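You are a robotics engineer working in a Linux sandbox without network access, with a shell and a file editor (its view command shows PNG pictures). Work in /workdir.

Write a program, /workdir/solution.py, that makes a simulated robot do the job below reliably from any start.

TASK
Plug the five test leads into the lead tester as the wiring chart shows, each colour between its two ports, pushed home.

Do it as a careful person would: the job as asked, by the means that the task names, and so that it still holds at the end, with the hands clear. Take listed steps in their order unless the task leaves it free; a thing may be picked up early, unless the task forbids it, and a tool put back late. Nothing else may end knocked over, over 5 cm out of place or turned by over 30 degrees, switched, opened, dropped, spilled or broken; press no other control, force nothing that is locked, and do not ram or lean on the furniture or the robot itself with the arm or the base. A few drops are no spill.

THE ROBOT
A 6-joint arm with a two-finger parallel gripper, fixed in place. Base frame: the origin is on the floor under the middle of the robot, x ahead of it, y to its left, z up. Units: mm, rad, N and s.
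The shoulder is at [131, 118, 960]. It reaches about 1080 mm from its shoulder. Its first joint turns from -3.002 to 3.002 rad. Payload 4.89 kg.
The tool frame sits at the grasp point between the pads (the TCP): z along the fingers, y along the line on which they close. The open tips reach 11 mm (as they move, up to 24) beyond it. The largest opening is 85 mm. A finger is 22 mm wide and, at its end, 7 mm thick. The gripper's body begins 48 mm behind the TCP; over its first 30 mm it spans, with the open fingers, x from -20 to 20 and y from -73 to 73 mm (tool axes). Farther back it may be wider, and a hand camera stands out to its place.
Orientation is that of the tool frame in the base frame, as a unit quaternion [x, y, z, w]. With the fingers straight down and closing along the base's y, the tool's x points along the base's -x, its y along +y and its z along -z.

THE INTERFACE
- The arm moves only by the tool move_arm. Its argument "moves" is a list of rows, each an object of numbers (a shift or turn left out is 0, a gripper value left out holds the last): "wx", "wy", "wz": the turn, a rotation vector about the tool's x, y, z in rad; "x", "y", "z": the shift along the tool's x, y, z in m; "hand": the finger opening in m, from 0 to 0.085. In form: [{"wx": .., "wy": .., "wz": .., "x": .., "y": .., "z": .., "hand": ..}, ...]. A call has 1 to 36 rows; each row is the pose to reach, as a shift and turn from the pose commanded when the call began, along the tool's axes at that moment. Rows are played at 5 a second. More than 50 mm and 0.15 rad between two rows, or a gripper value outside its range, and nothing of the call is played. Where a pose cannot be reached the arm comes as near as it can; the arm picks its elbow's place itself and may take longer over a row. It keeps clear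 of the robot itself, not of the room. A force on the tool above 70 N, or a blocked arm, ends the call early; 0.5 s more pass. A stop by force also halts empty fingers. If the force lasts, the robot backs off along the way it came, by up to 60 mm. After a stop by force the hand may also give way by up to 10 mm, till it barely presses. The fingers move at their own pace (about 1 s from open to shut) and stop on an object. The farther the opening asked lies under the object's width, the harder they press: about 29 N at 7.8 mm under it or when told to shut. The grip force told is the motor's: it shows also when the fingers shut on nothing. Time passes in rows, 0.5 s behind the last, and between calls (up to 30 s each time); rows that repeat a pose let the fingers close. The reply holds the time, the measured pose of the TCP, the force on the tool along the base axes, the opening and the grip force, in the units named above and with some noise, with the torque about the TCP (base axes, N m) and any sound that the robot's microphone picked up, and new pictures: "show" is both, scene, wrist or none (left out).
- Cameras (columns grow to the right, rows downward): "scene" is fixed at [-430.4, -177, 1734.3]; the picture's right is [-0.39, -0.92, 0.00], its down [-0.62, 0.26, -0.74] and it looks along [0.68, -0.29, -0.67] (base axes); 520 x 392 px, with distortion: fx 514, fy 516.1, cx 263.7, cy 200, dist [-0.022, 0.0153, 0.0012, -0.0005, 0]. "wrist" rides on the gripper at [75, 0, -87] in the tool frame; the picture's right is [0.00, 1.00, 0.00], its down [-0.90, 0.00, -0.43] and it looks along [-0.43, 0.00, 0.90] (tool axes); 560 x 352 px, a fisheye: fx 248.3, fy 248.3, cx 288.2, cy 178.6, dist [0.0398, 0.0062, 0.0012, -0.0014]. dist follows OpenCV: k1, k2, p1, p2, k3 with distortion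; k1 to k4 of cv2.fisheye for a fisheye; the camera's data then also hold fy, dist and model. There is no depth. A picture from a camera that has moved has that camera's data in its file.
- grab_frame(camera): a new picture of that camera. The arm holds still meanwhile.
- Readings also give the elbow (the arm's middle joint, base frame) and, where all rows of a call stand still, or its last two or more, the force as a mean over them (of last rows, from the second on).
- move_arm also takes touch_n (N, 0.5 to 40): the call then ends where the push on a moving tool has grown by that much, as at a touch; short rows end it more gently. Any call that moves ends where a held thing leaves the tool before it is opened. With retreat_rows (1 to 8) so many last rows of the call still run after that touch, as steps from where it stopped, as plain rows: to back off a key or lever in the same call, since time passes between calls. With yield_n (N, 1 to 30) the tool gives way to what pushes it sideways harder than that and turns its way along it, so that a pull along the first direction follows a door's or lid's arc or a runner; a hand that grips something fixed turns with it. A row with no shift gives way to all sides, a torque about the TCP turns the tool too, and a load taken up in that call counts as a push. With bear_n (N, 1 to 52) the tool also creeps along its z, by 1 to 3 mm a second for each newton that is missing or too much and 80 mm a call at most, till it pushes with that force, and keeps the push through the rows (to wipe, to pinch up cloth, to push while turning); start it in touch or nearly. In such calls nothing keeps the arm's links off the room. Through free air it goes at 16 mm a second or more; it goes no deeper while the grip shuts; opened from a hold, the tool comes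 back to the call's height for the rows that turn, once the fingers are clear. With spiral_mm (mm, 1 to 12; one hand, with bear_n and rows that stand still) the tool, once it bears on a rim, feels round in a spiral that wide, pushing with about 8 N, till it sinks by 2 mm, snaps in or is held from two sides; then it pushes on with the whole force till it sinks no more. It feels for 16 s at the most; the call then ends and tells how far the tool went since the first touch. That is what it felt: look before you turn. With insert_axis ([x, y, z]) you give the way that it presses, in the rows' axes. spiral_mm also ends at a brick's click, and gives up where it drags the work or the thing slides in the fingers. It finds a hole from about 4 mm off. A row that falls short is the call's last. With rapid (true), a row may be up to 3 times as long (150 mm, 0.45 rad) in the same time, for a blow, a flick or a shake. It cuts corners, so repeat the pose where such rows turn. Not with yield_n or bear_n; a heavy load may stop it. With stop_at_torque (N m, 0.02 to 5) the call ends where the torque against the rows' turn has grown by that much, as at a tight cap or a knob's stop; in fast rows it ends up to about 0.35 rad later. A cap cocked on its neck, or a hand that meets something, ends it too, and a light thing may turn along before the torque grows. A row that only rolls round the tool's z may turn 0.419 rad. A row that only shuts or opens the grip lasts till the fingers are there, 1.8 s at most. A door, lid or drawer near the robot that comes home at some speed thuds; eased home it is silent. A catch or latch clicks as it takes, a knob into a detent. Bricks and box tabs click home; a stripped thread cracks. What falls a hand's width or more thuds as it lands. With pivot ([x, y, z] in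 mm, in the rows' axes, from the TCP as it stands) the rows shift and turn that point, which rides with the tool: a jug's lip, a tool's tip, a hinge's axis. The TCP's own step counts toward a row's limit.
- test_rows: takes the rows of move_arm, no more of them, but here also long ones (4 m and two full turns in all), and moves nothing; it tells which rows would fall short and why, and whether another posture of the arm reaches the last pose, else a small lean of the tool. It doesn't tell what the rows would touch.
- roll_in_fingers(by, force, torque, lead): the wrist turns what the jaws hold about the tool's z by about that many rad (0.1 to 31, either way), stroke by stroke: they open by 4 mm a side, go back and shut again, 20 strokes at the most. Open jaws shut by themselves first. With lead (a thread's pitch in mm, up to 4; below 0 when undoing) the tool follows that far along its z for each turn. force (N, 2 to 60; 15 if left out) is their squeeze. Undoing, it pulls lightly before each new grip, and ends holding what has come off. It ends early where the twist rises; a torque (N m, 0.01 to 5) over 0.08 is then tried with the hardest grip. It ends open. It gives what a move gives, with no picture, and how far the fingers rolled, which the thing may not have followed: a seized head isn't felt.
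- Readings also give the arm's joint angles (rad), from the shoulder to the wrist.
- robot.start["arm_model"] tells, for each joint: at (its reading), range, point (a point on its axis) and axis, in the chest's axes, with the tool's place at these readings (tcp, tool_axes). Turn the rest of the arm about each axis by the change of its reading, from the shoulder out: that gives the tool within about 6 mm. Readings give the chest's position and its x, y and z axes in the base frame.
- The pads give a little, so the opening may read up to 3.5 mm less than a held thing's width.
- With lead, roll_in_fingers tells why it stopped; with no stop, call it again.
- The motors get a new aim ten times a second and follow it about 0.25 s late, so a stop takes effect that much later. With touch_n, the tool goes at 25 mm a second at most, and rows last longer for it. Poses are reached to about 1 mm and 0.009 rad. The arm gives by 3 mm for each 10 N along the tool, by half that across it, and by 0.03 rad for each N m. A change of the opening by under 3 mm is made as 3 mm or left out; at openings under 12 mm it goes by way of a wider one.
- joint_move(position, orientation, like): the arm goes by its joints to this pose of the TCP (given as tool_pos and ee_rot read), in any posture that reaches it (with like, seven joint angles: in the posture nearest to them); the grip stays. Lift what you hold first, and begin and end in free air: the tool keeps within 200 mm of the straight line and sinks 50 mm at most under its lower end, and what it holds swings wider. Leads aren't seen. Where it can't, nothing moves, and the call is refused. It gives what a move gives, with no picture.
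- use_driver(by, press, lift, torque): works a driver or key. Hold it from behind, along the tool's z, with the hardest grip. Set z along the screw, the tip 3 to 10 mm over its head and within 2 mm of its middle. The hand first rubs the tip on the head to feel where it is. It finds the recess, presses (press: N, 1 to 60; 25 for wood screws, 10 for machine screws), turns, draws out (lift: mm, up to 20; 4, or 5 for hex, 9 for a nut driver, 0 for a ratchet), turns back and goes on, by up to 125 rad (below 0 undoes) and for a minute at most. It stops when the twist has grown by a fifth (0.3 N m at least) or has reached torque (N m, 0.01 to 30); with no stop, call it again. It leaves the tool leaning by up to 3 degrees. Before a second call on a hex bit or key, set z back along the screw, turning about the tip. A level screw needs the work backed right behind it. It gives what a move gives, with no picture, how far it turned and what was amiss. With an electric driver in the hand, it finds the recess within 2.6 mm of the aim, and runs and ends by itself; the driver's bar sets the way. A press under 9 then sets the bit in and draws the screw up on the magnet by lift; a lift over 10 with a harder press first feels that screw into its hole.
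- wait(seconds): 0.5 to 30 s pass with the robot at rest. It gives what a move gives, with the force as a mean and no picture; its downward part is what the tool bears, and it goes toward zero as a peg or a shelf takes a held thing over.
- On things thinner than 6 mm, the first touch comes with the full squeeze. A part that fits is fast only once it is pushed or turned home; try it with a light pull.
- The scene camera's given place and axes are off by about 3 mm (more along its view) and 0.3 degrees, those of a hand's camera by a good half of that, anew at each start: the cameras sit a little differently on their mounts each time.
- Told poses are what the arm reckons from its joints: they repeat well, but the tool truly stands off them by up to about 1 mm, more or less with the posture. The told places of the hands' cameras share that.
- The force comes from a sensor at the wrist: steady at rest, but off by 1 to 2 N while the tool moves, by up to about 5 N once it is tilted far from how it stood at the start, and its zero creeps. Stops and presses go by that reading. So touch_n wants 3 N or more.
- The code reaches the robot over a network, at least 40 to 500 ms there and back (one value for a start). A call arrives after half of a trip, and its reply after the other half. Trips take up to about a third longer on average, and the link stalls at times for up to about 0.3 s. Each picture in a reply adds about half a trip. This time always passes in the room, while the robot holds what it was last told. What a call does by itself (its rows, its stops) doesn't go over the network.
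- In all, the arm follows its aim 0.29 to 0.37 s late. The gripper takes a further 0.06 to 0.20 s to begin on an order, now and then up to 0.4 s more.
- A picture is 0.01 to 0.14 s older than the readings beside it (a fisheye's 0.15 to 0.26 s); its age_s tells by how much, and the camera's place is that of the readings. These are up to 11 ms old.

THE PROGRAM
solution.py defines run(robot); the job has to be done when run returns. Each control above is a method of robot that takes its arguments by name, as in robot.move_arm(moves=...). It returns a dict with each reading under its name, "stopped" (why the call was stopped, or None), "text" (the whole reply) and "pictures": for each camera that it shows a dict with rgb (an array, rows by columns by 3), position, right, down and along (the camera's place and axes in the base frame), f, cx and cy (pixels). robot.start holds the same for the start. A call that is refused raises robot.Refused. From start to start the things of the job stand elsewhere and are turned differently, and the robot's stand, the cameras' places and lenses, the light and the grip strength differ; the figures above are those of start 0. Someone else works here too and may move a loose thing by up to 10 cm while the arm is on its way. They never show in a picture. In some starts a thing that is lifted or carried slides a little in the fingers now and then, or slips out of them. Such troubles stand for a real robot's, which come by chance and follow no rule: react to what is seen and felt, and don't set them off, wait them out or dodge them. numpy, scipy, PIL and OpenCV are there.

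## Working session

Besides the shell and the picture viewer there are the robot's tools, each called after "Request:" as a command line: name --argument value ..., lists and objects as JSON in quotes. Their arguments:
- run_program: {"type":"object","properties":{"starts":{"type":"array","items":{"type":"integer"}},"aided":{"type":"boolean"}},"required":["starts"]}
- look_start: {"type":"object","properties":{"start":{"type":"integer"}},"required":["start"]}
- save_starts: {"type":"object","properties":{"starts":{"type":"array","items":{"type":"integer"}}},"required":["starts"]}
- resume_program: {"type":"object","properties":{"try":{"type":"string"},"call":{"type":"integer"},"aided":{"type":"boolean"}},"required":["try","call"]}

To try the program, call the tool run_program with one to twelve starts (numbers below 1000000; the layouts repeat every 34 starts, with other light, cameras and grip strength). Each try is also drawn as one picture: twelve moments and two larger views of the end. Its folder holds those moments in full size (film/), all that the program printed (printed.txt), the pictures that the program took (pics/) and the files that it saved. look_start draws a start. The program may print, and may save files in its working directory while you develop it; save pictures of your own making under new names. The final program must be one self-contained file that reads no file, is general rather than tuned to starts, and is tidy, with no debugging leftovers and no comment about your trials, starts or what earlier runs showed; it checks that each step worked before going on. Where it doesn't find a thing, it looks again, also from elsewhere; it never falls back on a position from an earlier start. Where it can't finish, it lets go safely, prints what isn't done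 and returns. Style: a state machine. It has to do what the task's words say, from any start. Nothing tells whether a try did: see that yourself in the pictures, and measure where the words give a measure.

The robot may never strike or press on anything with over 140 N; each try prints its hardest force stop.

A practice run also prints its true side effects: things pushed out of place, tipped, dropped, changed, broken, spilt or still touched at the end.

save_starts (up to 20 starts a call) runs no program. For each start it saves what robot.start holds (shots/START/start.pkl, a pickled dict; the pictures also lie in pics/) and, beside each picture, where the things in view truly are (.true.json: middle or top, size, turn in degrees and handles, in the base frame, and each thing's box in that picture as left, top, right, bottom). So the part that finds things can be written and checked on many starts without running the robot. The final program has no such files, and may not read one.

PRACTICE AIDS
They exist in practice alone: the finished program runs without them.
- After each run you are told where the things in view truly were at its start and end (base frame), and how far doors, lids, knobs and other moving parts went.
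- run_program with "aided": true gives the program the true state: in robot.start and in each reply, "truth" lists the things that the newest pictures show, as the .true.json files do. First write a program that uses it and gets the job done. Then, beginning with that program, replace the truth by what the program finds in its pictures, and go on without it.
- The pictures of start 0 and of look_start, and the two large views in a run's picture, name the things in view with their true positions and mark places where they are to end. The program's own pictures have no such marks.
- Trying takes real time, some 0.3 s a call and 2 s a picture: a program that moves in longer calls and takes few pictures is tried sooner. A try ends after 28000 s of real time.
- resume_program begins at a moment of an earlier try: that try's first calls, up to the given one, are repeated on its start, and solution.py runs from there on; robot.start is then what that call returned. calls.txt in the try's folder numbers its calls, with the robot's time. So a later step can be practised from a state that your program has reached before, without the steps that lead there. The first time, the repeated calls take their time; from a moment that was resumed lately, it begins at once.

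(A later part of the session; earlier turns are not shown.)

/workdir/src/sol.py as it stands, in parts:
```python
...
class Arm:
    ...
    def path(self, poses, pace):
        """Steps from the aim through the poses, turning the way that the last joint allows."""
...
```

```bash
cd /workdir; cat src/build.sh; grep -v '^   #' runs/010_start0/log.txt | grep -v fit_seated | head -230
```

```text
cd /workdir/src; cat [a-z]_*.py > sol.py; python3 -m py_compile sol.py
if [ "$1" = dev ]; then cat sol.py dev.py > /workdir/solution.py; fi
if [ "$1" = final ]; then cp sol.py /workdir/solution.py; fi
== find_tester (call 0)
      fit_tester q0.89 n169 [ 2.31  8.6  -1.27  0.02  0.   -0.05]
      fit_tester q0.87 n166 [ 0.1  -0.77  0.64  0.02  0.02 -0.  ]
== read_wiring (call 2)
>> Wiring: yellow 1-B, blue 2-D, red 3-A, green 4-E, black 5-C
== survey (call 3)
      loose black q0.81 [ 27.1 167.8 -35.4] h5 p-1.6 r0 
      loose red q0.81 [ 38.1 108.5 -35.5] h12 p-0.7 r3 
      loose red q0.77 [ 47.9  63.2 -35.4] h12 p-1.2 r2 
      loose green q0.77 [  28.1 -115.6  -36.4] h2 p-0.9 r-3 
      loose black q0.75 [ 23.2 214.1 -35.4] h4 p-0.4 r1 
      loose blue q0.74 [ 155.2 -207.7  -36.1] h10 p2.9 r-1 <<2
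      loose green q0.74 [ 26.3 -69.2 -35.9] h2 p-1.0 r3 
      loose yellow q0.73 [ 141.4 -106.3  -36.2] h29 p1.3 r-1 
      loose blue q0.73 [ 148.3 -161.7  -36. ] h9 p3.4 r2 
      loose yellow q0.68 [118.8 -66.  -36. ] h30 p0.3 r-3 
== inspect (call 6)
      plug blue q0.80 [ 154.8 -206.8  -33.8] h9 p-0.2 r0 | cost 0.0 direct True cord False open 27 entry [0. 0. 0.] tool [12.3  0.  21.7] [ 167.1 -205.   -12.1] h9 p-12.8 r0
== take (call 9)
      held [-7.1  0.  25.4] h0 p-12.7 r0 depth -142.3 
== carry (call 13)
== align (call 14)
      fit_tester q0.86 n83 [ 0.4  -0.67  0.59  0.04  0.    0.01]
      fit_held q0.60 moved [-0.77  1.71  0.11  0.05 -0.64 -0.15]
      held [-7.9 -1.7 25.5] h0 p-13.3 r0 depth -18.7 truth-est [ 1.13 -1.81  3.06] pitch 0 est 0.7
== push (call 15)
      held [-7.9 -1.7 25.5] h0 p-13.3 r0 depth 9.9 
== release (call 17)
>> The blue plug is in port 2.
== survey (call 21)
      loose yellow q0.84 [ 141.8 -106.3  -34.7] h29 p-2.1 r-3 
      loose green q0.83 [ 27.5 -69.1 -34.3] h2 p-0.8 r0 
      loose red q0.83 [ 39.4 107.3 -33.5] h12 p-1.0 r1 
      loose black q0.80 [ 24.6 212.1 -33.2] h4 p0.4 r2 
      loose blue q0.80 [  93.  -126.7  -34.6] h-3 p-0.8 r1 
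      loose green q0.79 [  29.1 -115.7  -35. ] h3 p-1.1 r-6 
      loose yellow q0.78 [119.3 -65.5 -34.1] h30 p-1.1 r3 
      loose red q0.78 [ 49.1  62.4 -33.8] h12 p-0.9 r-0 
      loose black q0.76 [ 28.4 166.2 -33.2] h3 p-1.1 r3 <<5
== inspect (call 24)
      plug black q0.78 [ 27.6 165.9 -33.8] h4 p-0.1 r-0 | cost 1.0 direct True cord False open 27 entry [0. 0. 0.] tool [15.3  0.7 21.7] [ 42.8 167.9 -12.1] h13 p-12.7 r-0
== take (call 27)
      held [-9.4  0.  25.7] h0 p-12.9 r0 depth -15.1 
== carry (call 31)
== align (call 32)
      fit_tester q0.80 n101 [ 0.21 -0.03  0.3   0.03 -0.01  0.02]
      fit_held q0.54 moved [-1.72  1.38  0.11  0.04 -0.85 -0.51]
      held [-11.1  -1.4  26. ] h1 p-13.7 r0 depth -17.9 truth-est [ 1.   -1.98  1.98] pitch 0 est 0.9
== push (call 33)
      held [-11.1  -1.4  26. ] h1 p-13.7 r0 depth 9.5 
== release (call 35)
>> The black plug is in port 5.
== survey (call 39)
      loose green q0.79 [  29.3 -115.2  -34.7] h3 p-0.7 r3 
      loose red q0.78 [ 39.3 107.4 -34.1] h12 p-0.3 r1 
      loose yellow q0.78 [ 141.8 -105.7  -33.9] h30 p-1.6 r4 
      loose blue q0.76 [  93.  -126.6  -34.8] h-2 p-0.3 r-1 <<D
      loose red q0.75 [ 49.   62.2 -34. ] h12 p-1.5 r1 
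      loose green q0.73 [ 27.3 -69.  -34.7] h2 p-1.1 r2 
      loose black q0.73 [ 23.5 212.8 -34.2] h-37 p-0.5 r2 
      loose yellow q0.65 [119.2 -65.3 -34.2] h30 p-1.8 r4 
== inspect (call 42)
      plug blue q0.78 [  92.6 -127.1  -33.9] h-3 p0.1 r0 | cost 2.0 direct True cord False open 27 entry [0. 0. 0.] tool [12.8  0.1 23.8] [ 105.3 -127.8  -10.1] h-3 p-12.5 r0
== take (call 45)
      held [-6.7  0.  26.4] h0 p-12.6 r0 depth -79.6 
== carry (call 49)
== align (call 50)
      fit_tester q0.72 n62 [-0.5  -0.41 -0.53  0.03  0.    0.07]
      fit_held q0.17 moved [ 3.84  1.91 -0.26  0.02  2.43  0.12]
      held [-2.9 -1.9 25.8] h-0 p-10.1 r-0 depth -24.4 truth-est [-17.76  -4.01   6.42] pitch -5 est -2.4
== align (call 51)
      fit_tester q0.70 n61 [ 0.18  0.07 -0.47  0.04  0.    0.08]
      fit_held q0.44 moved [ 2.16 -0.52  7.3   0.2  16.5   0.88]
      held [-19.4  -1.4  21.3] h-1 p6.5 r0 depth -23.3 truth-est [-1.53 -2.72  1.79] pitch -20 est -17.0
== park (call 54)
>> Trying again: the blue plug was laid down to be taken afresh
== survey (call 59)
      loose red q0.83 [ 39.2 107.5 -33.9] h12 p-0.2 r2 
      loose yellow q0.82 [ 141.6 -106.1  -34.6] h29 p-1.2 r0 
      loose blue q0.80 [  60.8 -145.4  -34.2] h6 p0.8 r4 <<D
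      loose red q0.80 [ 49.   62.4 -34. ] h12 p-0.9 r0 
      loose green q0.80 [  30.5 -114.3  -34.7] h4 p-1.0 r-2 
      loose green q0.77 [ 27.8 -69.1 -34. ] h3 p-0.3 r4 
      loose black q0.77 [ 23.6 212.6 -33.7] h-38 p-0.3 r1 
      loose yellow q0.75 [119.3 -66.  -34.5] h29 p-0.5 r-2 
== inspect (call 62)
      plug blue q0.80 [  59.9 -145.8  -33.8] h6 p2.1 r1 | cost 0.5 direct True cord False open 23 entry [0. 0. 0.] tool [15.4  0.1 21.6] [  74.4 -144.4  -11.7] h6 p-18.0 r0
== take (call 65)
      held [-6.9  0.  26.8] h0 p-20.3 r0 depth -49.7 
== carry (call 69)
== align (call 70)
      fit_tester q0.73 n64 [-0.85 -0.41 -0.54  0.03  0.    0.06]
      fit_held q0.59 moved [-1.25  1.58  0.09  0.05 -0.38  0.07]
      held [-8.1 -1.6 27.1] h-0 p-20.6 r0 depth -19.8 truth-est [ 1.17 -2.58  1.97] pitch 0 est 0.4
== push (call 71)
      held [-8.1 -1.6 27.1] h-0 p-20.6 r0 depth 8.9 
== release (call 73)
>> The blue plug is in port D.
== survey (call 77)
      loose red q0.85 [ 39.1 107.4 -34.2] h12 p-1.2 r1 
      loose yellow q0.82 [ 141.7 -106.2  -34.7] h29 p-1.2 r-3 <<1
      loose green q0.78 [  30.3 -114.8  -35.1] h3 p-0.8 r-6 
      loose red q0.76 [ 48.7  62.4 -34.3] h12 p-1.2 r0 
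      loose green q0.75 [ 27.6 -69.2 -34.1] h3 p-0.9 r2 
      loose black q0.70 [ 23.5 212.6 -33.9] h-39 p-0.5 r1 
      loose yellow q0.69 [119.1 -65.8 -34.3] h29 p-1.2 r3 
== inspect (call 80)
      plug yellow q0.85 [ 141.2 -106.5  -33.8] h29 p-1.3 r-2 | cost 0.5 direct True cord False open 27 entry [0. 0. 0.] tool [15.5 -0.4 22.4] [155.  -98.3 -11.7] h29 p-13.9 r-1
== take (call 83)
      held [-10.    0.   26.3] h0 p-12.5 r0 depth -131.3 
== carry (call 87)
== align (call 88)
      fit_tester q0.75 n73 [ 0.49 -0.47  0.61  0.02 -0.    0.03]
      fit_held q0.51 moved [-1.27  1.75  0.06  0.19 -0.75 -0.09]
      held [-11.2  -1.8  26.5] h0 p-13.2 r0 depth -18.2 truth-est [ 0.5  -2.49  2.79] pitch 1 est 0.9
== push (call 89)
      held [-11.2  -1.8  26.5] h0 p-13.2 r0 depth 9.5 
== release (call 91)
>> The yellow plug is in port 1.
== survey (call 95)
      loose green q0.81 [  25.9 -108.9  -34.8] h-44 p-0.0 r-2 
      loose green q0.80 [ 27.2 -70.2 -33.5] h-17 p4.6 r0 
      loose red q0.79 [ 49.   62.6 -33.8] h12 p-1.2 r1 
      loose red q0.78 [ 39.5 107.4 -33.5] h12 p-1.5 r-1 <<A
      loose black q0.70 [ 23.7 212.7 -33.8] h-39 p-0.7 r2 
      loose yellow q0.67 [111.9 -90.9 -34.7] h-5 p0.2 r-4 
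== inspect (call 98)
      plug red q0.83 [ 38.8 106.8 -33.5] h12 p-0.2 r-2 | cost 0.6 direct True cord False open 27 entry [0. 0. 0.] tool [12.2  0.5 21.8] [ 50.6 110.5 -11.9] h21 p-12.8 r-1
== take (call 101)
      held [-6.9  0.  25. ] h0 p-12.6 r0 depth -27.7 
== carry (call 105)
== align (call 106)
      fit_tester q0.61 n77 [ 0.24  0.01  0.28  0.02 -0.02  0.09]
      fit_held q0.56 moved [-1.56  1.48  0.06 -0.03  1.11  0.33]
      held [-8.4 -1.5 25.3] h-0 p-11.5 r-0 depth -18.2 truth-est [ 0.71 -2.38  2.59] pitch 0 est -0.9
== push (call 107)
      held [-8.4 -1.5 25.3] h-0 p-11.5 r-0 depth 9.6 
== release (call 109)
>> The red plug is in port A.
== survey (call 113)
      loose green q0.79 [ 27.1 -70.6 -33.8] h-17 p5.0 r-3 
      loose green q0.77 [  25.9 -109.2  -34.9] h-44 p-0.3 r-1 
      loose red q0.76 [ 38.6  61.7 -34.1] h-25 p-1.1 r1 
      loose black q0.72 [ 54.  184.1 -34.2] h-54 p-0.2 r0 <<C
      loose yellow q0.64 [111.9 -91.  -34.5] h-5 p0.7 r-3 
== inspect (call 116)
      plug black q0.70 [ 53.2 183.4 -34.1] h-54 p0.0 r-2 | cost 5.4 direct True cord False open 23 entry [0. 0. 0.] tool [15.3  0.5 22.1] [ 63.  171.7 -11.9] h-45 p-12.6 r-1
== take (call 119)
      held [-10.3   0.   25.9] h0 p-12.7 r0 depth -45.5 
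== carry (call 123)
== align (call 124)
      fit_tester q0.62 n64 [ 0.15  0.26 -0.15  0.01  0.    0.05]
      fit_held q0.52 moved [ 0.77  1.43 -0.   -0.01  0.02 -0.38]
      held [-9.5 -1.4 25.8] h0 p-12.7 r0 depth -20.2 truth-est [ 0.72 -2.37  2.46] pitch -1 est 0.1
== push (call 125)
      held [-9.5 -1.4 25.8] h0 p-12.7 r0 depth 9.3 
== release (call 127)
>> The black plug is in port C.
== survey (call 131)
      loose red q0.76 [ 33.1  59.9 -34. ] h-24 p-0.8 r-1 
      loose green q0.75 [ 27.3 -70.4 -33.2] h-17 p4.6 r5 <<E
      loose yellow q0.67 [111.9 -90.9 -34.5] h-5 p0.2 r-5 
      loose green q0.65 [  25.8 -109.1  -34.7] h-44 p0.4 r1 
== inspect (call 134)
      plug green q0.81 [ 26.8 -71.2 -32.9] h-17 p5.5 r2 | cost 0.1 direct True cord False open 27 entry [0. 0. 0.] tool [14.8  0.3 19.9] [ 39.  -75.2 -11.7] h-17 p-14.5 r1
== take (call 137)
      held [-6.1  0.  25. ] h0 p-20.4 r0 depth -15.8 
== carry (call 141)
== align (call 142)
      fit_tester q0.56 n50 [-0.45 -0.01 -0.41  0.02 -0.   -0.02]
      fit_held q0.54 moved [-0.95  1.69  0.   -0.12  0.11 -0.21]
      held [-7.  -1.7 25.3] h0 p-20.3 r-0 depth -18.8 truth-est [ 1.48 -1.75  2.4 ] pitch 0 est -0.2
== push (call 143)
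      held [-7.  -1.7 25.3] h0 p-20.3 r-0 depth 9.9 
== release (call 145)
>> The green plug is in port E.
== survey (call 149)
      loose green q0.75 [ 133.  -188.8  -31.1] h93 p4.0 r73 
      loose red q0.74 [ 32.2  59.6 -34. ] h-23 p-1.2 r2 
      loose yellow q0.71 [ 66.3 -39.  -33.6] h-28 p-0.8 r7 <<B
== inspect (call 152)
      plug yellow q0.73 [ 65.5 -39.8 -33.8] h-28 p-0.2 r3 | cost 0.0 direct True cord False open 27 entry [0. 0. 0.] tool [12.5  0.7 22.3] [ 76.3 -46.2 -11.6] h-27 p-12.8 r2
== take (call 155)
      held [-7.   0.  25.3] h0 p-12.6 r0 depth -53.9 
== carry (call 159)
== align (call 160)
      fit_tester q0.52 n65 [ 0.25 -0.01  0.3   0.04 -0.01  0.04]
      fit_held q0.61 moved [ 0.91  1.71 -0.05  0.05  0.25  0.42]
      held [-6.1 -1.7 25.1] h-0 p-12.4 r-0 depth -20.5 truth-est [ 0.36 -2.42  2.87] pitch 0 est -0.3
== push (call 161)
      held [-6.1 -1.7 25.1] h-0 p-12.4 r-0 depth 9.6 
== release (call 163)
>> The yellow plug is in port B.
== survey (call 167)
      loose green q0.85 [ 106.2 -166.8  -30.1] h92 p8.6 r37 <<4
      loose red q0.68 [ 30.8  59.2 -33.9] h-23 p-1.1 r4 
== inspect (call 170)
      plug green q0.71 [ 105.3 -166.6  -30.4] h91 p9.3 r30 | cost 2.9 direct True cord False open 27 entry [0. 0. 0.] tool [18.1  6.8 19.6] [ 108.7 -151.9   -7.4] h85 p-19.2 r7
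== take (call 173)
      held [-6.6  0.  26.4] h0 p-27.7 r0 depth -104.7 
== carry (call 177)
== align (call 178)
      fit_tester q0.44 n58 [-0.41 -0.5   0.16  0.01 -0.    0.  ]
      fit_held q0.42 moved [ 0.3   1.78  6.29 -0.22  2.99  0.74]
      held [-11.3  -1.8  21.7] h-1 p-24.7 r-1 depth -20.7 truth-est [-0.07 -1.92  1.28] pitch -4 est -2.8
== push (call 181)
      held [-11.3  -1.8  21.7] h-1 p-24.7 r-1 depth 7.9 
== release (call 183)
>> The green plug is in port 4.
== survey (call 187)
      loose red q0.71 [ 30.9  59.2 -33.9] h-23 p-0.8 r0 <<3
== inspect (call 190)
      plug red q0.73 [ 30.4  58.7 -32.9] h-22 p0.7 r3 | cost 6.4 direct False cord True open 27 entry [0. 0. 0.] tool [52.8  1.  24.5] [78.7 38.2 -7.7] h-22 p-11.9 r2
== take (call 193)
      held [-45.6   0.   35.8] h0 p-12.6 r0 depth -43.7 
== park (call 197)
>> Trying again: the red plug was laid down to be taken afresh
== survey (call 201)
>> The plug in port 2 is not home.
>> The plug in port A is not home.
>> The plug in port B is not home.
      loose red q0.83 [ 57.6 105.9 -33.5] h23 p0.8 r1 
      loose red q0.78 [ 21.1  60.4 -33.8] h-8 p0.0 r0 
      loose blue q0.77 [  36.3 -127.6  -34. ] h31 p1.4 r1 <<2
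      loose yellow q0.65 [ 59.3 132.  -29.2] h-11 p-0.1 r-38 
== inspect (call 213)
      plug blue q0.86 [  35.8 -128.4  -33.4] h31 p2.2 r-1 | cost 2.1 direct True cord False open 27 entry [0. 0. 0.] tool [18.2 -1.3 21.2] [  51.1 -120.3  -11.5] h21 p-17.9 r-1
== take (call 216)
      held [-9.3  0.  27.4] h0 p-20.2 r0 depth -25.9 
== carry (call 220)
```

View /workdir/runs/010_start0/film.png

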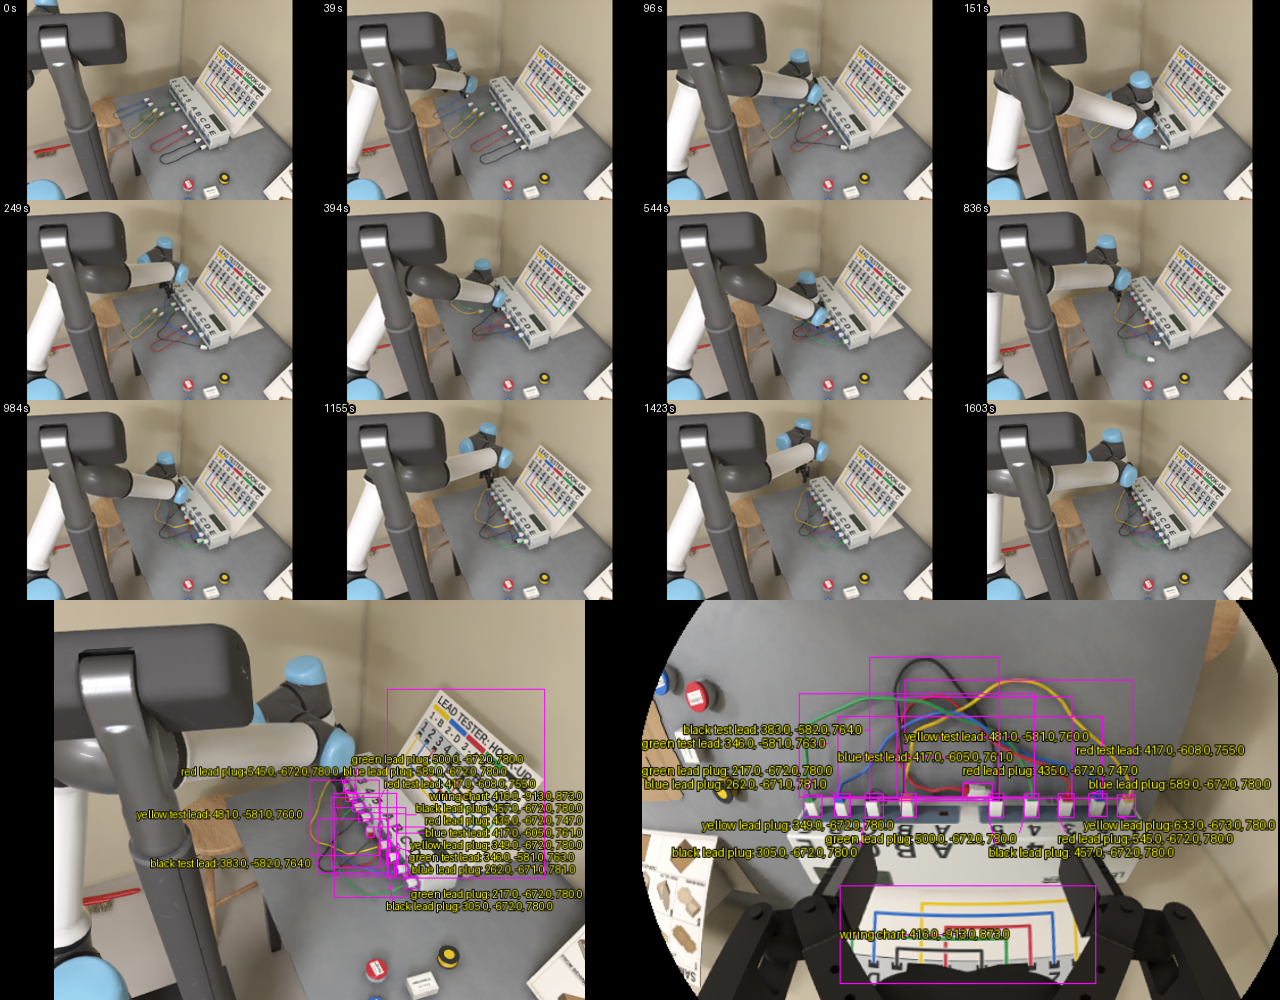

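```bash
cd /workdir; awk '/== inspect \(call 187\)|== survey \(call 187\)/{f=1} f{print} /== carry \(call 220\)/{exit}' runs/010_start0/log.txt
```

```text
== survey (call 187)
   #188 t524.7 [  84.1 -109.9  150.2] F [0.5 0.1 0. ] w 85.3 0.2 PIC 75 
   #189 t527.1 [175.3  24.5 159.3] F [ 0.  -0.3  0.2] w 85.3 0.1 PIC 76 
   #190 t529.6 [ 84.8 175.  149.8] F [ 0.3  0.3 -0.5] w 85.3 0.2 PIC 77 
      fit_seated 2 q0.76 [ 1.12  0.49 -0.33]
      fit_seated 5 q0.69 [ 1.65  0.57 -0.35]
      fit_seated D q0.80 [ 2.17  0.15 -0.22]
      fit_seated 1 q0.65 [ 1.49  0.71 -0.45]
      fit_seated A q0.77 [1.2  0.22 0.03]
      fit_seated C q0.71 [1.1  0.35 0.13]
      fit_seated E q0.77 [1.07 0.59 0.04]
      fit_seated B q0.71 [0.99 0.5  0.16]
      fit_seated 4 q0.72 [ 1.33  0.6  -0.46]
      loose red q0.71 [ 30.9  59.2 -33.9] h-23 p-0.8 r0 <<3
== inspect (call 190)
   #191 t532.3 [ 55.7 114.1  55.3] F [-0.6 -1.   0.5] w 85.3 0.0 PIC 78 
   #192 t534.4 [-24.5  58.7  86.8] F [ 0.5 -0.1 -0.4] w 85.3 0.1 PIC 79 
   #193 t536.5 [55.3  4.5 55.2] F [ 0.4 -1.   0.4] w 85.3 0.0 PIC 80 
      plug red q0.73 [ 30.4  58.7 -32.9] h-22 p0.7 r3 | cost 6.4 direct False cord True open 27 entry [0. 0. 0.] tool [52.8  1.  24.5] [78.7 38.2 -7.7] h-22 p-11.9 r2
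== take (call 193)
   #194 t541.4 [87.7 32.8 41.1] F [-0.  -1.1  0.5] w 26.7 0.1  
   #195 t544.4 [79.  38.2 -8.1] F [ 0.5 -1.2  0.8] w 26.7 0.1  
   #196 t546.3 [78.1 38.  -7.2] F [-1.7 -1.1  1.2] w 4.1 28.4  
   #197 t549.3 [108.1  34.9  23.3] F [ 0.5 -0.3 -0.9] w 3.5 28.2  heard: pop, pop 
      held [-45.6   0.   35.8] h0 p-12.6 r0 depth -43.7 
== park (call 197)
   #198 t554.5 [120.4 117.6  35.4] F [ 0.3 -1.7 -0.6] w 3.5 28.6  heard: pop stopped in row 6: the force on the tool changed by as much as was aske
   #199 t556.3 [120.1 117.4  35.5] F [-0.4 -0.8 -0.6] w 26.7 0.2  
   #200 t558.0 [129.6 114.6  84.7] F [ 0.7 -0.7  0.2] w 26.7 0.1  
   #201 t559.1 [129.6 114.7  87.4] F [ 0.1 -0.7  0.3] w 26.7 0.0  
>> Trying again: the red plug was laid down to be taken afresh
== survey (call 201)
   #202 t561.1 [ 85.3 125.2 150.4] F [0.9 0.1 0.4] w 84.8 0.1 PIC 81 
   #203 t563.5 [174.3 -24.4 160.9] F [ 0.5 -0.6  0.1] w 84.8 0.0 PIC 82 
   #204 t566.0 [  85.1 -159.6  149.7] F [-0.4 -0.   0. ] w 84.8 0.0 PIC 83 
      fit_seated 2 q0.09 [ 2.47 -0.06 -0.02]
   #205 t568.1 [  24.9 -113.9   90.8] F [ 0.4 -0.1  0.1] w 84.8 0.1 PIC 84 
   #206 t569.9 [ -25.4 -164.6   95.5] F [ 0.2 -0.4  1. ] w 84.8 0.1 PIC 85 
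   #207 t571.9 [  25.  -213.8   89.6] F [ 0.1 -0.3  0.4] w 84.8 0.1 PIC 86 
      fit_seated 2 q0.07 [ 0.14 -0.52 -0.04]
>> The plug in port 2 is not home.
      fit_seated 5 q0.69 [ 1.44  0.51 -0.26]
      fit_seated D q0.79 [1.6  0.31 0.32]
      fit_seated 1 q0.76 [ 1.98  2.2  -0.26]
      fit_seated A q0.07 [1.57 0.22 0.05]
   #208 t574.5 [ 25.2 -18.   89.8] F [ 0.3  0.2 -0. ] w 84.8 0.0 PIC 87 
   #209 t576.3 [-24.8  31.6  95.2] F [-0.1  0.7  0.6] w 84.8 0.0 PIC 88 
   #210 t578.1 [25.  81.8 90. ] F [ 0.2 -0.1  0.1] w 84.8 0.1 PIC 89 
      fit_seated A q0.11 [ 6.18  1.28 -0.04]
>> The plug in port A is not home.
      fit_seated C q0.74 [1.36 0.28 0.29]
      fit_seated E q0.74 [0.9  0.41 0.11]
      fit_seated B q0.07 [ 7.23 -0.24 -0.09]
   #211 t580.2 [ 25.1 125.6  89.7] F [ 0.6 -0.1 -0.4] w 84.8 0.0 PIC 90 
   #212 t582.0 [-25.   75.8  94.8] F [-0.  -0.2  0.8] w 84.8 0.0 PIC 91 
   #213 t583.9 [25.1 26.1 90. ] F [ 0.1  0.2 -0. ] w 84.8 0.0 PIC 92 
      fit_seated B q0.08 [ 6.1   0.41 -0.05]
>> The plug in port B is not home.
      fit_seated 4 q0.80 [ 1.05  0.86 -0.03]
      loose red q0.83 [ 57.6 105.9 -33.5] h23 p0.8 r1 
      loose red q0.78 [ 21.1  60.4 -33.8] h-8 p0.0 r0 
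      loose blue q0.77 [  36.3 -127.6  -34. ] h31 p1.4 r1 <<2
      loose yellow q0.65 [ 59.3 132.  -29.2] h-11 p-0.1 r-38 
== inspect (call 213)
   #214 t587.1 [ 54.6 -72.5  55.3] F [-0.2 -1.   0.6] w 84.8 0.0 PIC 93 
   #215 t589.1 [ -18.5 -127.    86.3] F [-0.1  0.2  0.7] w 84.8 0.1 PIC 94 
   #216 t591.1 [  55.2 -182.6   55.3] F [ 0.5 -0.5  0.4] w 84.8 0.0 PIC 95 
      plug blue q0.86 [  35.8 -128.4  -33.4] h31 p2.2 r-1 | cost 2.1 direct True cord False open 27 entry [0. 0. 0.] tool [18.2 -1.3 21.2] [  51.1 -120.3  -11.5] h21 p-17.9 r-1
== take (call 216)
   #217 t594.0 [  64.9 -114.5   36.3] F [-0.4 -1.2  0.7] w 27.3 0.0  
   #218 t597.0 [  51.6 -119.9  -10.8] F [ 0.4 -0.9  2.2] w 27.3 0.0  
   #219 t598.7 [  51.  -119.9  -10.2] F [ 0.4 -0.6  3.5] w 15.1 28.8  
   #220 t600.9 [  58.6 -116.5   18.7] F [ 0.2 -1.  -0.8] w 15.1 28.8  
      held [-9.3  0.  27.4] h0 p-20.2 r0 depth -25.9 
== carry (call 220)
```

```bash
cd /workdir; grep -v '^   #' runs/010_start0/log.txt | grep -v fit_seated | tail -n +231 | grep -v 'fit_tester\|== carry\|== release\|== push\|== align\|depth'
```

```text
      fit_held q0.51 moved [-2.28  1.51  0.06  0.12  0.78  0.29]
>> The blue plug is in port 2.
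== survey (call 228)
      loose red q0.82 [ 52.9  99.9 -33.4] h20 p2.5 r2 
      loose red q0.75 [ 21.1  60.7 -34.2] h-8 p0.6 r0 <<3
      loose yellow q0.66 [ 54.3 127.6 -30.2] h-26 p12.6 r-19 
== inspect (call 231)
      plug red q0.77 [ 20.5  60.1 -33.8] h-8 p0.6 r3 | cost 0.4 direct True cord False open 27 entry [0. 0. 0.] tool [15.4  0.6 21.9] [ 35.5  57.5 -11.7] h-7 p-12.0 r2
== take (call 234)
      fit_held q0.56 moved [-0.5   1.67  0.09  0.05  0.49  0.26]
>> The red plug is in port 3.
== survey (call 246)
      loose yellow q0.76 [ 53.3 104.9 -29.8] h-44 p23.6 r-1 
      loose red q0.64 [ 53.7  75.3 -33.3] h44 p2.1 r-7 <<A
== inspect (call 249)
      plug red q0.53 [ 53.5  74.6 -32.3] h44 p1.8 r-9 | cost 4.0 direct False cord False open 27 entry [0. 0. 0.] tool [-5.5 -5.6 22.7] [50.4 68.9 -9.2] h69 p-10.7 r10
== take (call 252)
== park (call 257)
>> Trying again: the red plug was laid down to be taken afresh
== survey (call 262)
      loose red q0.82 [ 22.9  15.  -32.7] h30 p8.4 r-0 
      loose yellow q0.70 [ 34.5 109.9 -29.4] h-17 p18.0 r-10 <<B
== inspect (call 265)
      plug yellow q0.74 [ 33.8 109.3 -30. ] h-18 p18.6 r-9 | cost 5.3 direct True cord False open 27 entry [15. -5.  0.] tool [13.3 -1.2 15.9] [ 41.4 108.3 -10.7] h-18 p-1.4 r-5
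== take (call 268)
      fit_held q0.48 moved [-0.    1.5   0.34 -0.2  -1.19 -0.31]
>> The yellow plug is in port B.
== survey (call 283)
>> The plug in port C is not home.
      loose red q0.75 [ 15.7  14.5 -32.1] h56 p10.7 r2 
      loose black q0.66 [ 38.7 179.6 -33.2] h-18 p-0.6 r3 <<C
== inspect (call 289)
      plug black q0.67 [ 37.3 179.6 -33.6] h-17 p0.2 r2 | cost 5.7 direct True cord False open 23 entry [0. 0. 0.] tool [12.3  3.3 21.6] [ 49.8 178.5 -11.9] h-17 p-12.4 r1
== take (call 292)
>> Trying again: the fingers met something on their way down
== survey (call 297)
      loose red q0.81 [ 15.2  14.5 -33. ] h56 p10.7 r1 
      loose black q0.70 [ 39.6 181.5 -33.7] h-18 p-0.8 r1 <<C
== inspect (call 300)
      plug black q0.73 [ 38.7 180.9 -34. ] h-17 p-0.6 r2 | cost 6.1 direct False cord True open 27 entry [0. 0. 0.] tool [50.8  0.4 21.2] [ 87.2 165.2 -13.2] h-17 p-13.2 r1
== take (call 303)
== park (call 308)
>> Trying again: the black plug was laid down to be taken afresh
== survey (call 313)
>> The plug in port E is not home.
      loose red q0.79 [ 13.4  13.7 -32.4] h63 p12.4 r1 
      loose green q0.71 [111.8 251.4 -33.8] h-37 p3.8 r1 
      loose black q0.68 [ 39.9 179.  -34. ] h-12 p-2.0 r-1 <<C
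== inspect (call 319)
      plug black q0.70 [ 38.9 178.5 -34.5] h-12 p-1.4 r-2 | cost 5.7 direct True cord False open 23 entry [27. -6.  0.] tool [12.7 -0.4 23.1] [ 51.9 176.2 -11.7] h-12 p-14.0 r-1
== take (call 322)
>> Trying again: the fingers shut on no plug
== survey (call 330)
      loose red q0.78 [ 13.7  13.8 -32.3] h62 p10.7 r2 
      loose green q0.74 [111.7 250.9 -33. ] h-37 p3.9 r3 <<E
      loose black q0.54 [ 21.7 169.6 -33.9] h-5 p-0.1 r0 
== inspect (call 333)
      plug green q0.85 [110.5 250.4 -33.9] h-35 p4.0 r2 | cost 0.0 direct True cord False open 27 entry [0. 0. 0.] tool [12.2  0.4 20.9] [119.  243.8 -12.2] h-35 p-8.6 r1
== take (call 336)
      fit_held q0.56 moved [ 0.67  1.47 -0.    0.    0.31 -0.03]
>> The green plug is in port E.
== survey (call 348)
      loose red q0.81 [ 13.3  13.7 -33.1] h62 p11.2 r1 <<A
      loose black q0.60 [ 21.6 169.5 -34.4] h-4 p-0.3 r1 
== inspect (call 351)
      plug red q0.82 [ 13.5  12.9 -31.4] h62 p11.4 r0 | cost 6.6 direct False cord True open 13 entry [0. 0. 0.] tool [40.  -5.2 14.9] [35.  42.6 -8.9] h44 p-16.7 r15
== take (call 354)
>> Trying again: the fingers shut on no plug
== survey (call 360)
      loose red q0.79 [ 12.7  12.1 -33.2] h66 p8.1 r2 <<A
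      loose black q0.36 [ 25.6 170.1 -30.2] h-86 p-5.0 r-88 
== inspect (call 363)
      plug red q0.76 [ 12.7  11.1 -31.9] h65 p9.0 r0 | cost 10.1 direct False cord True open 13 entry [0. 0. 0.] tool [41.1 -6.5 17.2] [34.6 42.8 -8.5] h48 p-19.0 r15
== take (call 366)
>> Trying again: the fingers shut on no plug
== survey (call 372)
      loose red q0.80 [ 12.1   9.8 -33.2] h68 p7.6 r2 <<A
      loose black q0.55 [ 20.3 171.  -36.5] h-6 p-6.0 r-82 
== inspect (call 375)
>> Trying again: no way to take the red plug
== survey (call 378)
      loose red q0.81 [ 11.9   9.8 -33.4] h69 p7.6 r2 
      loose black q0.61 [ 21.9 169.2 -33.9] h-4 p-1.2 r1 <<C
== inspect (call 381)
      plug black q0.57 [ 21.1 168.6 -34. ] h-4 p0.7 r-1 | cost 2.1 direct False cord True open 27 entry [0. 0. 0.] tool [50.4 -0.2 19.8] [ 71.1 165.  -13.5] h-4 p-11.9 r-1
== take (call 384)
>> Trying again: the fingers shut on no plug
== survey (call 390)
      loose red q0.80 [ 12.    9.9 -33.1] h68 p7.7 r1 <<A
== inspect (call 393)
>> Trying again: no way to take the red plug
== survey (call 396)
      loose red q0.80 [ 11.8   9.9 -33.6] h68 p7.6 r2 
      loose black q0.56 [ 21.4 169.9 -34.6] h-5 p-1.3 r0 <<C
== inspect (call 399)
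      plug black q0.59 [ 21.3 168.5 -33.4] h-4 p-0.1 r-1 | cost 6.4 direct True cord False open 27 entry [28. -2.  0.] tool [21.  -0.3 22. ] [ 42.3 167.4 -11.4] h-4 p-20.2 r-1
== take (call 402)
>> Trying again: the fingers met something on their way down
== survey (call 408)
      loose red q0.80 [ 12.2   9.5 -33.3] h69 p7.5 r2 <<A
      loose black q0.60 [ 22.4 169.7 -33.8] h-6 p0.7 r0 
== inspect (call 411)
      plug red q0.82 [ 12.    8.9 -32.5] h68 p7.5 r0 | cost 12.7 direct False cord True open 13 entry [0. 0. 0.] tool [41.8 -7.6 18.8] [33.9 42.1 -8.5] h51 p-20.5 r16
== take (call 414)
>> Trying again: the fingers shut on no plug
== survey (call 420)
      loose red q0.81 [ 11.7   7.8 -33.4] h69 p7.9 r2 <<A
== inspect (call 423)
>> Trying again: no way to take the red plug
== survey (call 426)
      loose red q0.80 [ 11.6   7.8 -33.3] h69 p6.6 r2 
      loose black q0.58 [ 21.7 171.8 -36.1] h-8 p-1.0 r-80 <<C
== inspect (call 429)
      plug black q0.63 [ 21.6 169.6 -33.8] h-5 p0.6 r2 | cost 3.7 direct False cord True open 27 entry [0. 0. 0.] tool [57.2  0.3 20.4] [ 78.3 164.2 -12.8] h-5 p-28.1 r1
== take (call 432)
>> Trying again: the fingers shut on no plug
== survey (call 439)
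      loose red q0.79 [ 11.8   7.8 -33.5] h70 p7.8 r4 
      loose black q0.60 [ 22.4 170.  -33.7] h-6 p-0.1 r1 <<C
== inspect (call 442)
      plug black q0.57 [ 21.2 169.4 -34.5] h-5 p0.5 r-3 | cost 3.7 direct False cord True open 27 entry [0. 0. 0.] tool [44.  -0.5 20.2] [ 64.9 165.8 -13.9] h-5 p6.2 r-2
== take (call 445)
>> Trying again: the fingers shut on no plug
== survey (call 452)
      loose red q0.80 [ 11.6   7.6 -33.5] h70 p7.5 r1 
      loose black q0.63 [ 24.9 153.7 -32.8] h3 p0.1 r13 <<C
== inspect (call 455)
      plug black q0.53 [ 24.1 153.  -32.6] h3 p-0.3 r8 | cost 5.2 direct True cord False open 27 entry [28.  2.  0.] tool [18.7  1.5 22.3] [ 43.  152.6 -10.4] h5 p-20.3 r4
== take (call 458)
== park (call 463)
>> Trying again: the black plug was laid down to be taken afresh
== survey (call 468)
>> The plug in port E is not home.
      loose red q0.78 [ 10.5  -9.1 -33.6] h75 p7.5 r1 
      loose green q0.76 [ 94.5 227.9 -33.4] h-19 p3.1 r-0 <<E
      loose black q0.74 [ 74.6 181.3 -31.6] h-4 p-1.7 r18 
== inspect (call 474)
      plug green q0.83 [ 94.2 226.9 -32.6] h-18 p4.1 r0 | cost 0.0 direct True cord False open 27 entry [0. 0. 0.] tool [11.8  0.  19.2] [104.1 223.6 -12.6] h-18 p-8.5 r0
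== take (call 477)
      fit_held q0.53 moved [ 1.73  1.78 -0.    0.08  0.4   0.01]
>> The green plug is in port E.
== survey (call 489)
      loose black q0.75 [ 74.6 181.6 -31.8] h-5 p-1.2 r15 <<C
      loose red q0.73 [ 10.9  -8.9 -33.1] h75 p6.8 r1 
== inspect (call 492)
      plug black q0.69 [ 73.9 181.1 -31.9] h-5 p-0.8 r21 | cost 4.3 direct False cord True open 13 entry [0. 0. 0.] tool [31.7 -0.3 22.7] [105.1 170.2 -11.3] h-7 p4.6 r21
      cpu 5.7
== take (call 495)
>> Trying again: the fingers met something on their way down
== survey (call 500)
      loose red q0.77 [ 10.9  -9.2 -33.2] h75 p8.2 r3 
      loose black q0.76 [ 74.4 181.  -30.6] h-3 p-2.1 r23 <<C
== inspect (call 503)
      plug black q0.72 [ 73.4 180.9 -31.6] h-3 p-0.5 r23 | cost 6.1 direct True cord False open 20 entry [-28.   2.   0.] tool [15.6  6.1 21.2] [ 89.  177.4  -9.8] h-1 p-20.4 r7
      cpu 4.9
== take (call 506)
      fit_held q0.49 moved [ 0.02  1.77 -0.8  -0.02 -1.8  -0.36]
>> The black plug is in port C.
== survey (call 523)
>> The plug in port 1 is not home.
      loose red q0.77 [ 11.1  -9.2 -33.1] h75 p8.3 r1 
      loose yellow q0.63 [  12.1 -206.6   -0.7] h3 p0.4 r1 <<1
== inspect (call 529)
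      plug yellow q0.69 [  11.3 -207.4    0.3] h4 p-1.4 r-1 | cost 0.0 direct True cord False open 27 entry [0. 0. 0.] tool [11.2 -0.2 16.6] [  22.9 -206.5   16.6] h3 p-14.0 r-1
== take (call 532)
      fit_held q0.55 moved [-0.21  1.43 -0.1   0.15 -0.8   0.94]
>> The yellow plug is in port 1.
== survey (call 544)
      loose red q0.75 [ 10.4  -9.2 -33.8] h75 p6.6 r2 <<A
== inspect (call 547)
>> Trying again: no way to take the red plug
      cpu 4.0
== survey (call 550)
      loose red q0.76 [ 11.   -8.9 -33.5] h74 p9.7 r2 <<A
== inspect (call 553)
>> Trying again: no way to take the red plug
== survey (call 556)
      loose red q0.75 [ 10.7  -9.2 -33.4] h75 p7.3 r1 <<A
== inspect (call 559)
>> Trying again: no way to take the red plug
== survey (call 562)
      loose red q0.77 [ 10.4  -9.5 -34.1] h75 p6.5 r2 <<A
== inspect (call 565)
>> Trying again: no way to take the red plug
== survey (call 568)
      loose red q0.77 [ 10.9  -9.4 -33.5] h74 p8.2 r2 <<A
== inspect (call 571)
>> Trying again: no way to take the red plug
== survey (call 574)
      loose red q0.78 [ 11.   -9.  -33.2] h75 p8.1 r2 <<A
== inspect (call 577)
>> Trying again: no way to take the red plug
== survey (call 580)
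      loose red q0.72 [ 11.8  -9.4 -32.8] h75 p5.5 r0 <<A
== inspect (call 583)
>> Trying again: no way to take the red plug
== survey (call 586)
      loose red q0.76 [ 10.9  -9.2 -33.6] h75 p7.7 r2 <<A
== inspect (call 589)
>> Trying again: no way to take the red plug
== survey (call 592)
      loose red q0.75 [ 10.7  -9.2 -33.5] h75 p7.7 r2 <<A
== inspect (call 595)
>> Trying again: no way to take the red plug
== survey (call 598)
      loose red q0.75 [ 10.7  -9.2 -33.7] h75 p6.7 r3 <<A
== inspect (call 601)
>> Trying again: no way to take the red plug
== survey (call 604)
      loose red q0.76 [ 10.9  -9.1 -33.2] h74 p8.0 r3 <<A
== inspect (call 607)
>> Trying again: no way to take the red plug
== survey (call 610)
      loose red q0.74 [ 10.6 -10.1 -32.3] h74 p7.6 r1 <<A
== finish (call 610)
>> Not done: red to A
```

```bash
cd /workdir/tmp; python3 -c "import mujoco" ; cat > m2.py <<'E'
import sys,cv2,numpy as np,glob
run=sys.argv[1]; ids=[int(a) for a in sys.argv[3:]]; cols=int(sys.argv[2])
ims=[]
for i in ids:
    f=glob.glob(f'/workdir/runs/{run}/pics/{i:03d}_*.png')[0]
    im=cv2.imread(f); im=cv2.resize(im,(560,352)); cv2.putText(im,str(i),(5,20),0,0.7,(0,0,255),2); ims.append(im)
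while len(ims)%cols: ims.append(np.zeros_like(ims[0]))
cv2.imwrite('/workdir/tmp/m.png',np.vstack([np.hstack(ims[k:k+cols]) for k in range(0,len(ims),cols)]))
E
grep -n 'PIC' ../runs/010_start0/log.txt | grep -E '\[ ?17[0-9]\.' | head -12; python3 m2.py 010_start0 3 5 12 19 34 41 48 55 62 69 76 79 80
```

```text
11:   #5 t18.1 [175.1   0.1 159.6] F [ 0.1 -0.8 -0.8] w 85.3 0.1 PIC 5 
24:   #7 t26.2 [ 170.8 -152.9   55. ] F [-0.3 -1.3 -0.3] w 85.3 0.1 PIC 7 
26:   #9 t30.3 [ 170.6 -263.2   55.6] F [-0.2 -1.4 -0.8] w 85.3 0.0 PIC 9 
53:   #23 t64.4 [175.   25.  160.2] F [-0.5 -0.3 -0.3] w 85.3 0.0 PIC 12 
95:   #41 t115.0 [175.2 -25.1 160. ] F [ 0.3 -0.4 -0.4] w 85.3 0.0 PIC 19 
141:   #61 t184.7 [174.8   0.6 159.7] F [ 0.3  0.1 -0.9] w 85.3 0.1 PIC 27 
183:   #79 t240.3 [175.1  25.2 159.7] F [ 0.3 -0.8 -0.7] w 85.3 0.2 PIC 34 
225:   #97 t286.9 [174.8 -25.1 160.3] F [-0.5 -0.1 -0.5] w 84.8 0.0 PIC 41 
267:   #115 t331.4 [174.4   0.6 159.9] F [-0.3 -1.  -0.9] w 84.8 0.0 PIC 48 
309:   #133 t377.9 [175.2  25.2 159.7] F [-0.2 -0.7  0. ] w 85.3 0.0 PIC 55 
351:   #151 t432.2 [173.9 -24.4 159.5] F [ 0.2 -0.   0.3] w 85.3 0.0 PIC 62 
393:   #169 t478.1 [175.5   0.8 159. ] F [ 0.5 -0.8 -0.3] w 84.8 0.0 PIC 69 Traceback (most recent call last):
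  File "/workdir/tmp/m2.py", line 5, in <module>
    f=glob.glob(f'/workdir/runs/{run}/pics/{i:03d}_*.png')[0]
      ~~~~~~~~~~~~~~~~~~~~~~~~~~~~~~~~~~~~~~~~~~~~~~~~~~~~^^^
IndexError: list index out of range
```

```bash
cd /workdir/tmp; cat > m2.py <<'E'
import sys,cv2,numpy as np,glob,os
run=sys.argv[1]; ids=[int(a) for a in sys.argv[3:]]; cols=int(sys.argv[2])
fs=sorted(glob.glob(f'/workdir/runs/{run}/pics/*.png'),key=lambda f:int(os.path.basename(f).split('_')[0]))[1:]
ims=[]
for i in ids:
    im=cv2.imread(fs[i]); im=cv2.resize(im,(560,352))[:270,30:-30].copy(); cv2.putText(im,str(i),(5,20),0,0.7,(0,0,255),2); ims.append(im)
while len(ims)%cols: ims.append(np.zeros_like(ims[0]))
cv2.imwrite('/workdir/tmp/m.png',np.vstack([np.hstack(ims[k:k+cols]) for k in range(0,len(ims),cols)]))
E
python3 m2.py 010_start0 3 5 12 19 34 41 48 55 62 69 76 79 80
```

```text
(no output)
```

View /workdir/tmp/m.png

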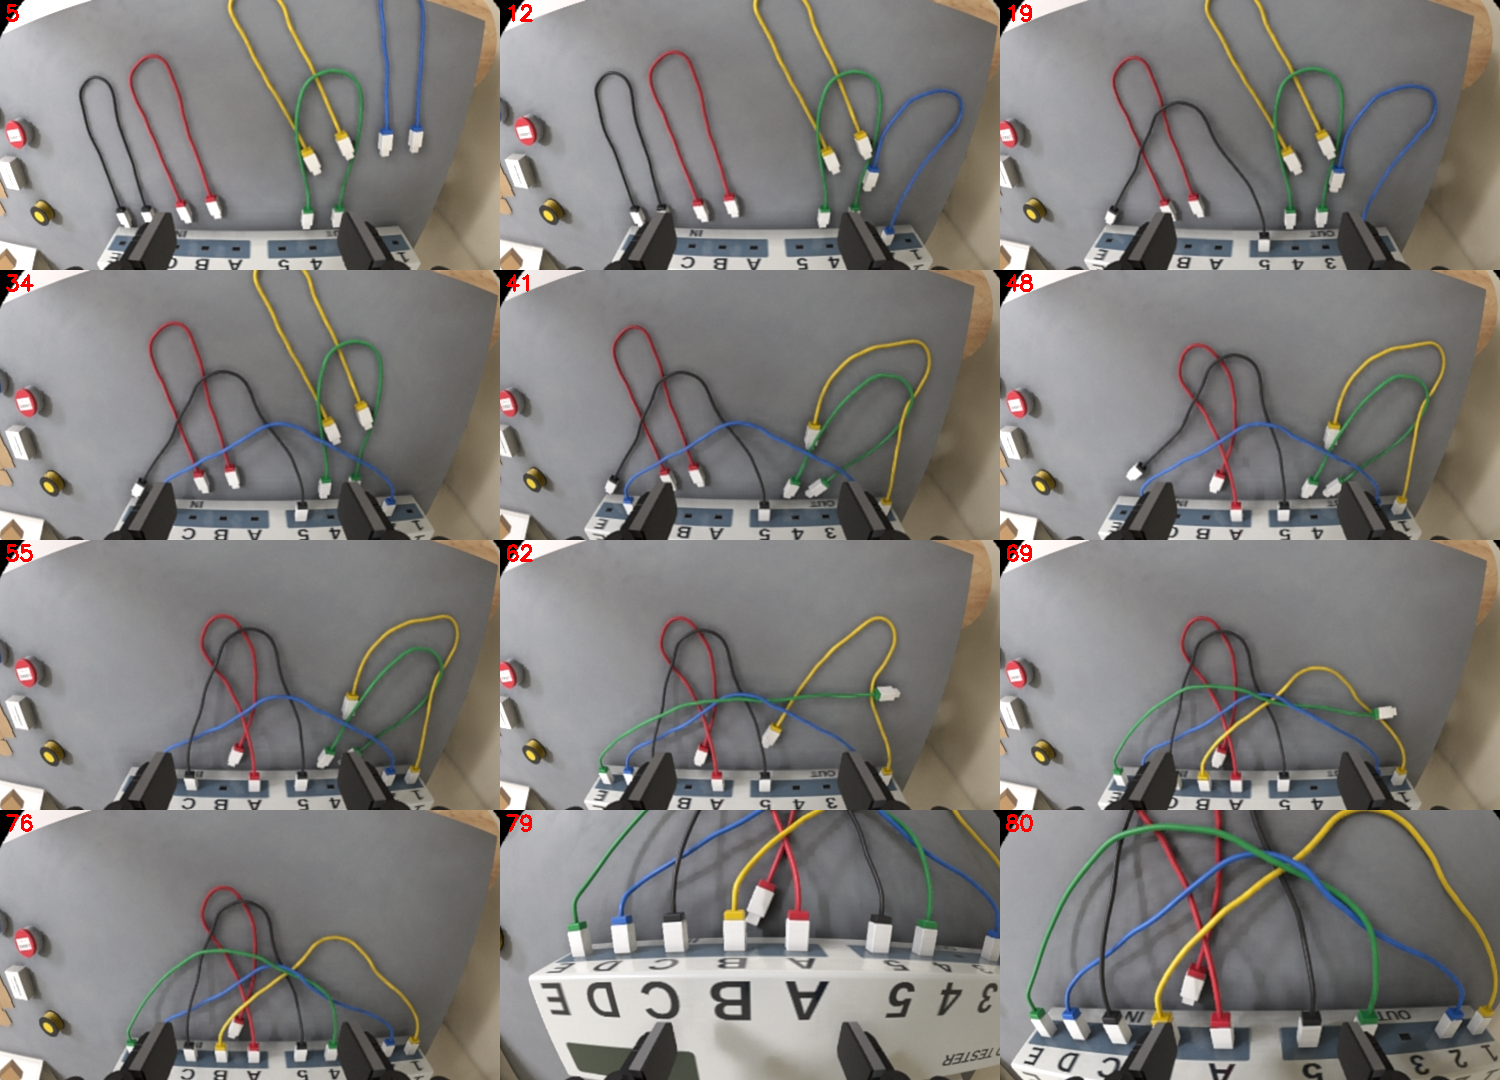

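```bash
cd /workdir; L=runs/010_start0/log.txt; for r in '25[3-9]|26[0-2]' '29[0-7]' '30[4-9]' '32[3-9]' '40[3-6]' '459|46[0-5]' '49[6-8]'; do grep -E "^   #($r) " $L | cut -c4-150; echo; done
```

```text
#253 t687.3 [61.  73.6 38.7] F [-0.4 -0.7  0.6] w 27.3 0.0  
#254 t690.5 [50.4 68.4 -9. ] F [ 0.4 -0.8  0.8] w 27.3 0.0  stopped in row 7: the force on the tool changed by as much as was aske
#255 t691.6 [49.2 68.9 -7.8] F [ 0.8 -1.6  0. ] w 27.3 0.0  
#256 t693.6 [49.9 70.  -7.2] F [ 0.2 -0.8  1.7] w 15.1 28.6  
#257 t695.8 [56.6 71.9 22. ] F [ 0.7 -1.1 -0.3] w 15.1 29.2  
#258 t700.3 [62.2 16.2 13. ] F [ 0.9 -1.   0.2] w 15.1 28.8  
#259 t702.1 [61.9 16.  -6.6] F [ 0.4 -1.3  4.5] w 15.1 29.6  
#260 t704.2 [61.9 16.  -6.6] F [ 0.8 -1.1  0.7] w 26.7 0.1  
#261 t706.0 [77.1 15.6 39.4] F [ 0.3 -0.5  0.4] w 26.7 0.0  
#262 t707.3 [77.  15.7 84.6] F [ 0.1 -0.8  0.2] w 26.7 0.1  

#290 t774.7 [ 54.9 125.   55.2] F [-0.1 -0.3  0.2] w 85.3 0.1 PIC 123 
#291 t776.7 [-16.9 179.3  87.5] F [-0.4  0.3  0.2] w 85.3 0.0 PIC 124 
#292 t778.8 [ 54.5 234.7  54.8] F [ 0.5 -0.6  0.2] w 85.3 0.1 PIC 125 
#293 t783.2 [ 59.7 174.9  37.2] F [ 0.5 -0.9 -0.2] w 23.5 0.0  
#294 t786.4 [ 51.2 178.4  -8.3] F [ 1.  -1.   2.7] w 23.5 0.0  stopped in row 7: the force on the tool changed by as much as was aske
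#295 t787.6 [ 51.1 178.4  -8.3] F [ 1.  -1.   2.9] w 23.5 0.2  
#296 t789.3 [ 60.3 174.7  39.6] F [ 0.2 -0.6  0.2] w 23.5 0.0  
#297 t790.6 [ 60.5 174.7  86.8] F [ 0.4 -0.5 -0.8] w 23.5 0.1  

#304 t811.2 [ 97.3 160.7  35. ] F [ 0.6 -0.5  0.5] w 26.7 0.0  
#305 t814.3 [ 87.6 164.6 -11.1] F [ 1.3 -0.1  1.5] w 26.7 0.0  stopped in row 7: the force on the tool changed by as much as was aske
#306 t815.4 [ 86.9 166.  -10. ] F [ 0.8 -0.7 -0.1] w 26.7 0.0  
#307 t817.3 [ 87. 166. -10.] F [ 0.5 -0.2  0.3] w 2.7 29.1  
#308 t820.0 [107.  165.1  19.9] F [-7.3  2.6 -1.6] w 2.7 29.0  
#309 t824.9 [123.4 224.4  13.1] F [ 0.  -2.1  0.1] w 2.7 28.9  heard: pop 

#323 t856.9 [ 90.9 168.9  36.9] F [ 0.4 -1.1 -0.3] w 23.2 0.1  
#324 t860.1 [ 79.2 170.3 -11. ] F [ 1.  -0.6  0.5] w 23.5 0.3  stopped in row 7: the force on the tool changed by as much as was aske
#325 t861.2 [ 79.1 170.2 -10.6] F [ 0.4 -0.5  0.6] w 23.2 0.1  
#326 t863.3 [ 52.2 175.9 -10.5] F [ 3.1 -1.9  0.3] w 23.5 0.1  
#327 t865.2 [ 51.8 176.  -10.1] F [ 1.4 -1.8  0.4] w 0.0 23.3  
#328 t866.9 [ 52.  176.1 -10. ] F [ 0.8 -0.9  0.5] w 22.7 0.0  
#329 t868.7 [ 63.8 174.6  38.4] F [-0.5 -1.   0.4] w 22.7 0.0  

#403 t1058.1 [ 87.6 164.2  35.6] F [ 0.7 -0.9  0.3] w 27.3 0.1  
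#404 t1061.0 [ 70.1 165.1 -10.9] F [ 0.5 -1.2  2.7] w 27.3 0.0  
#405 t1062.5 [ 64.6 165.5 -11. ] F [ 0.9 -1.1  1.2] w 27.3 0.0  stopped in row 3: the force on the tool changed by as much as was aske
#406 t1063.8 [ 64.6 165.4 -11. ] F [ 0.2 -1.4  2. ] w 27.3 0.0  

#459 t1199.3 [ 88.4 151.8  36.1] F [ 0.2 -1.4  0.4] w 27.5 0.2  
#460 t1202.1 [ 70.7 154.5  -9.7] F [ 0.9 -1.   1.4] w 27.5 0.3  
#461 t1204.3 [ 43.1 152.4  -9.9] F [ 3.5 -1.4  2. ] w 27.5 0.2  
#462 t1206.2 [ 47.5 153.1  -9.7] F [ 8.2 -0.7  2.4] w 15.9 28.2  
#463 t1209.6 [ 87.5 152.1  20.1] F [ 1.5 -0.9 -0.4] w 13.5 28.5  
#464 t1213.1 [103.8 177.   12.5] F [ 0.3 -0.7  0.4] w 13.5 29.1  
#465 t1214.8 [103.6 176.9  -9.3] F [ 0.2 -0.6  0.2] w 13.5 28.6  

#496 t1290.9 [ 98.9 152.6  34.9] F [0.6 0.4 0. ] w 13.2 0.0  
#497 t1294.0 [103.8 168.3  -6.4] F [0.8 0.4 2.1] w 13.2 0.1  stopped in row 7: the force on the tool changed by as much as was aske
#498 t1295.3 [103.8 168.2  -6.4] F [0.2 0.3 2.1] w 13.2 0.1  
```

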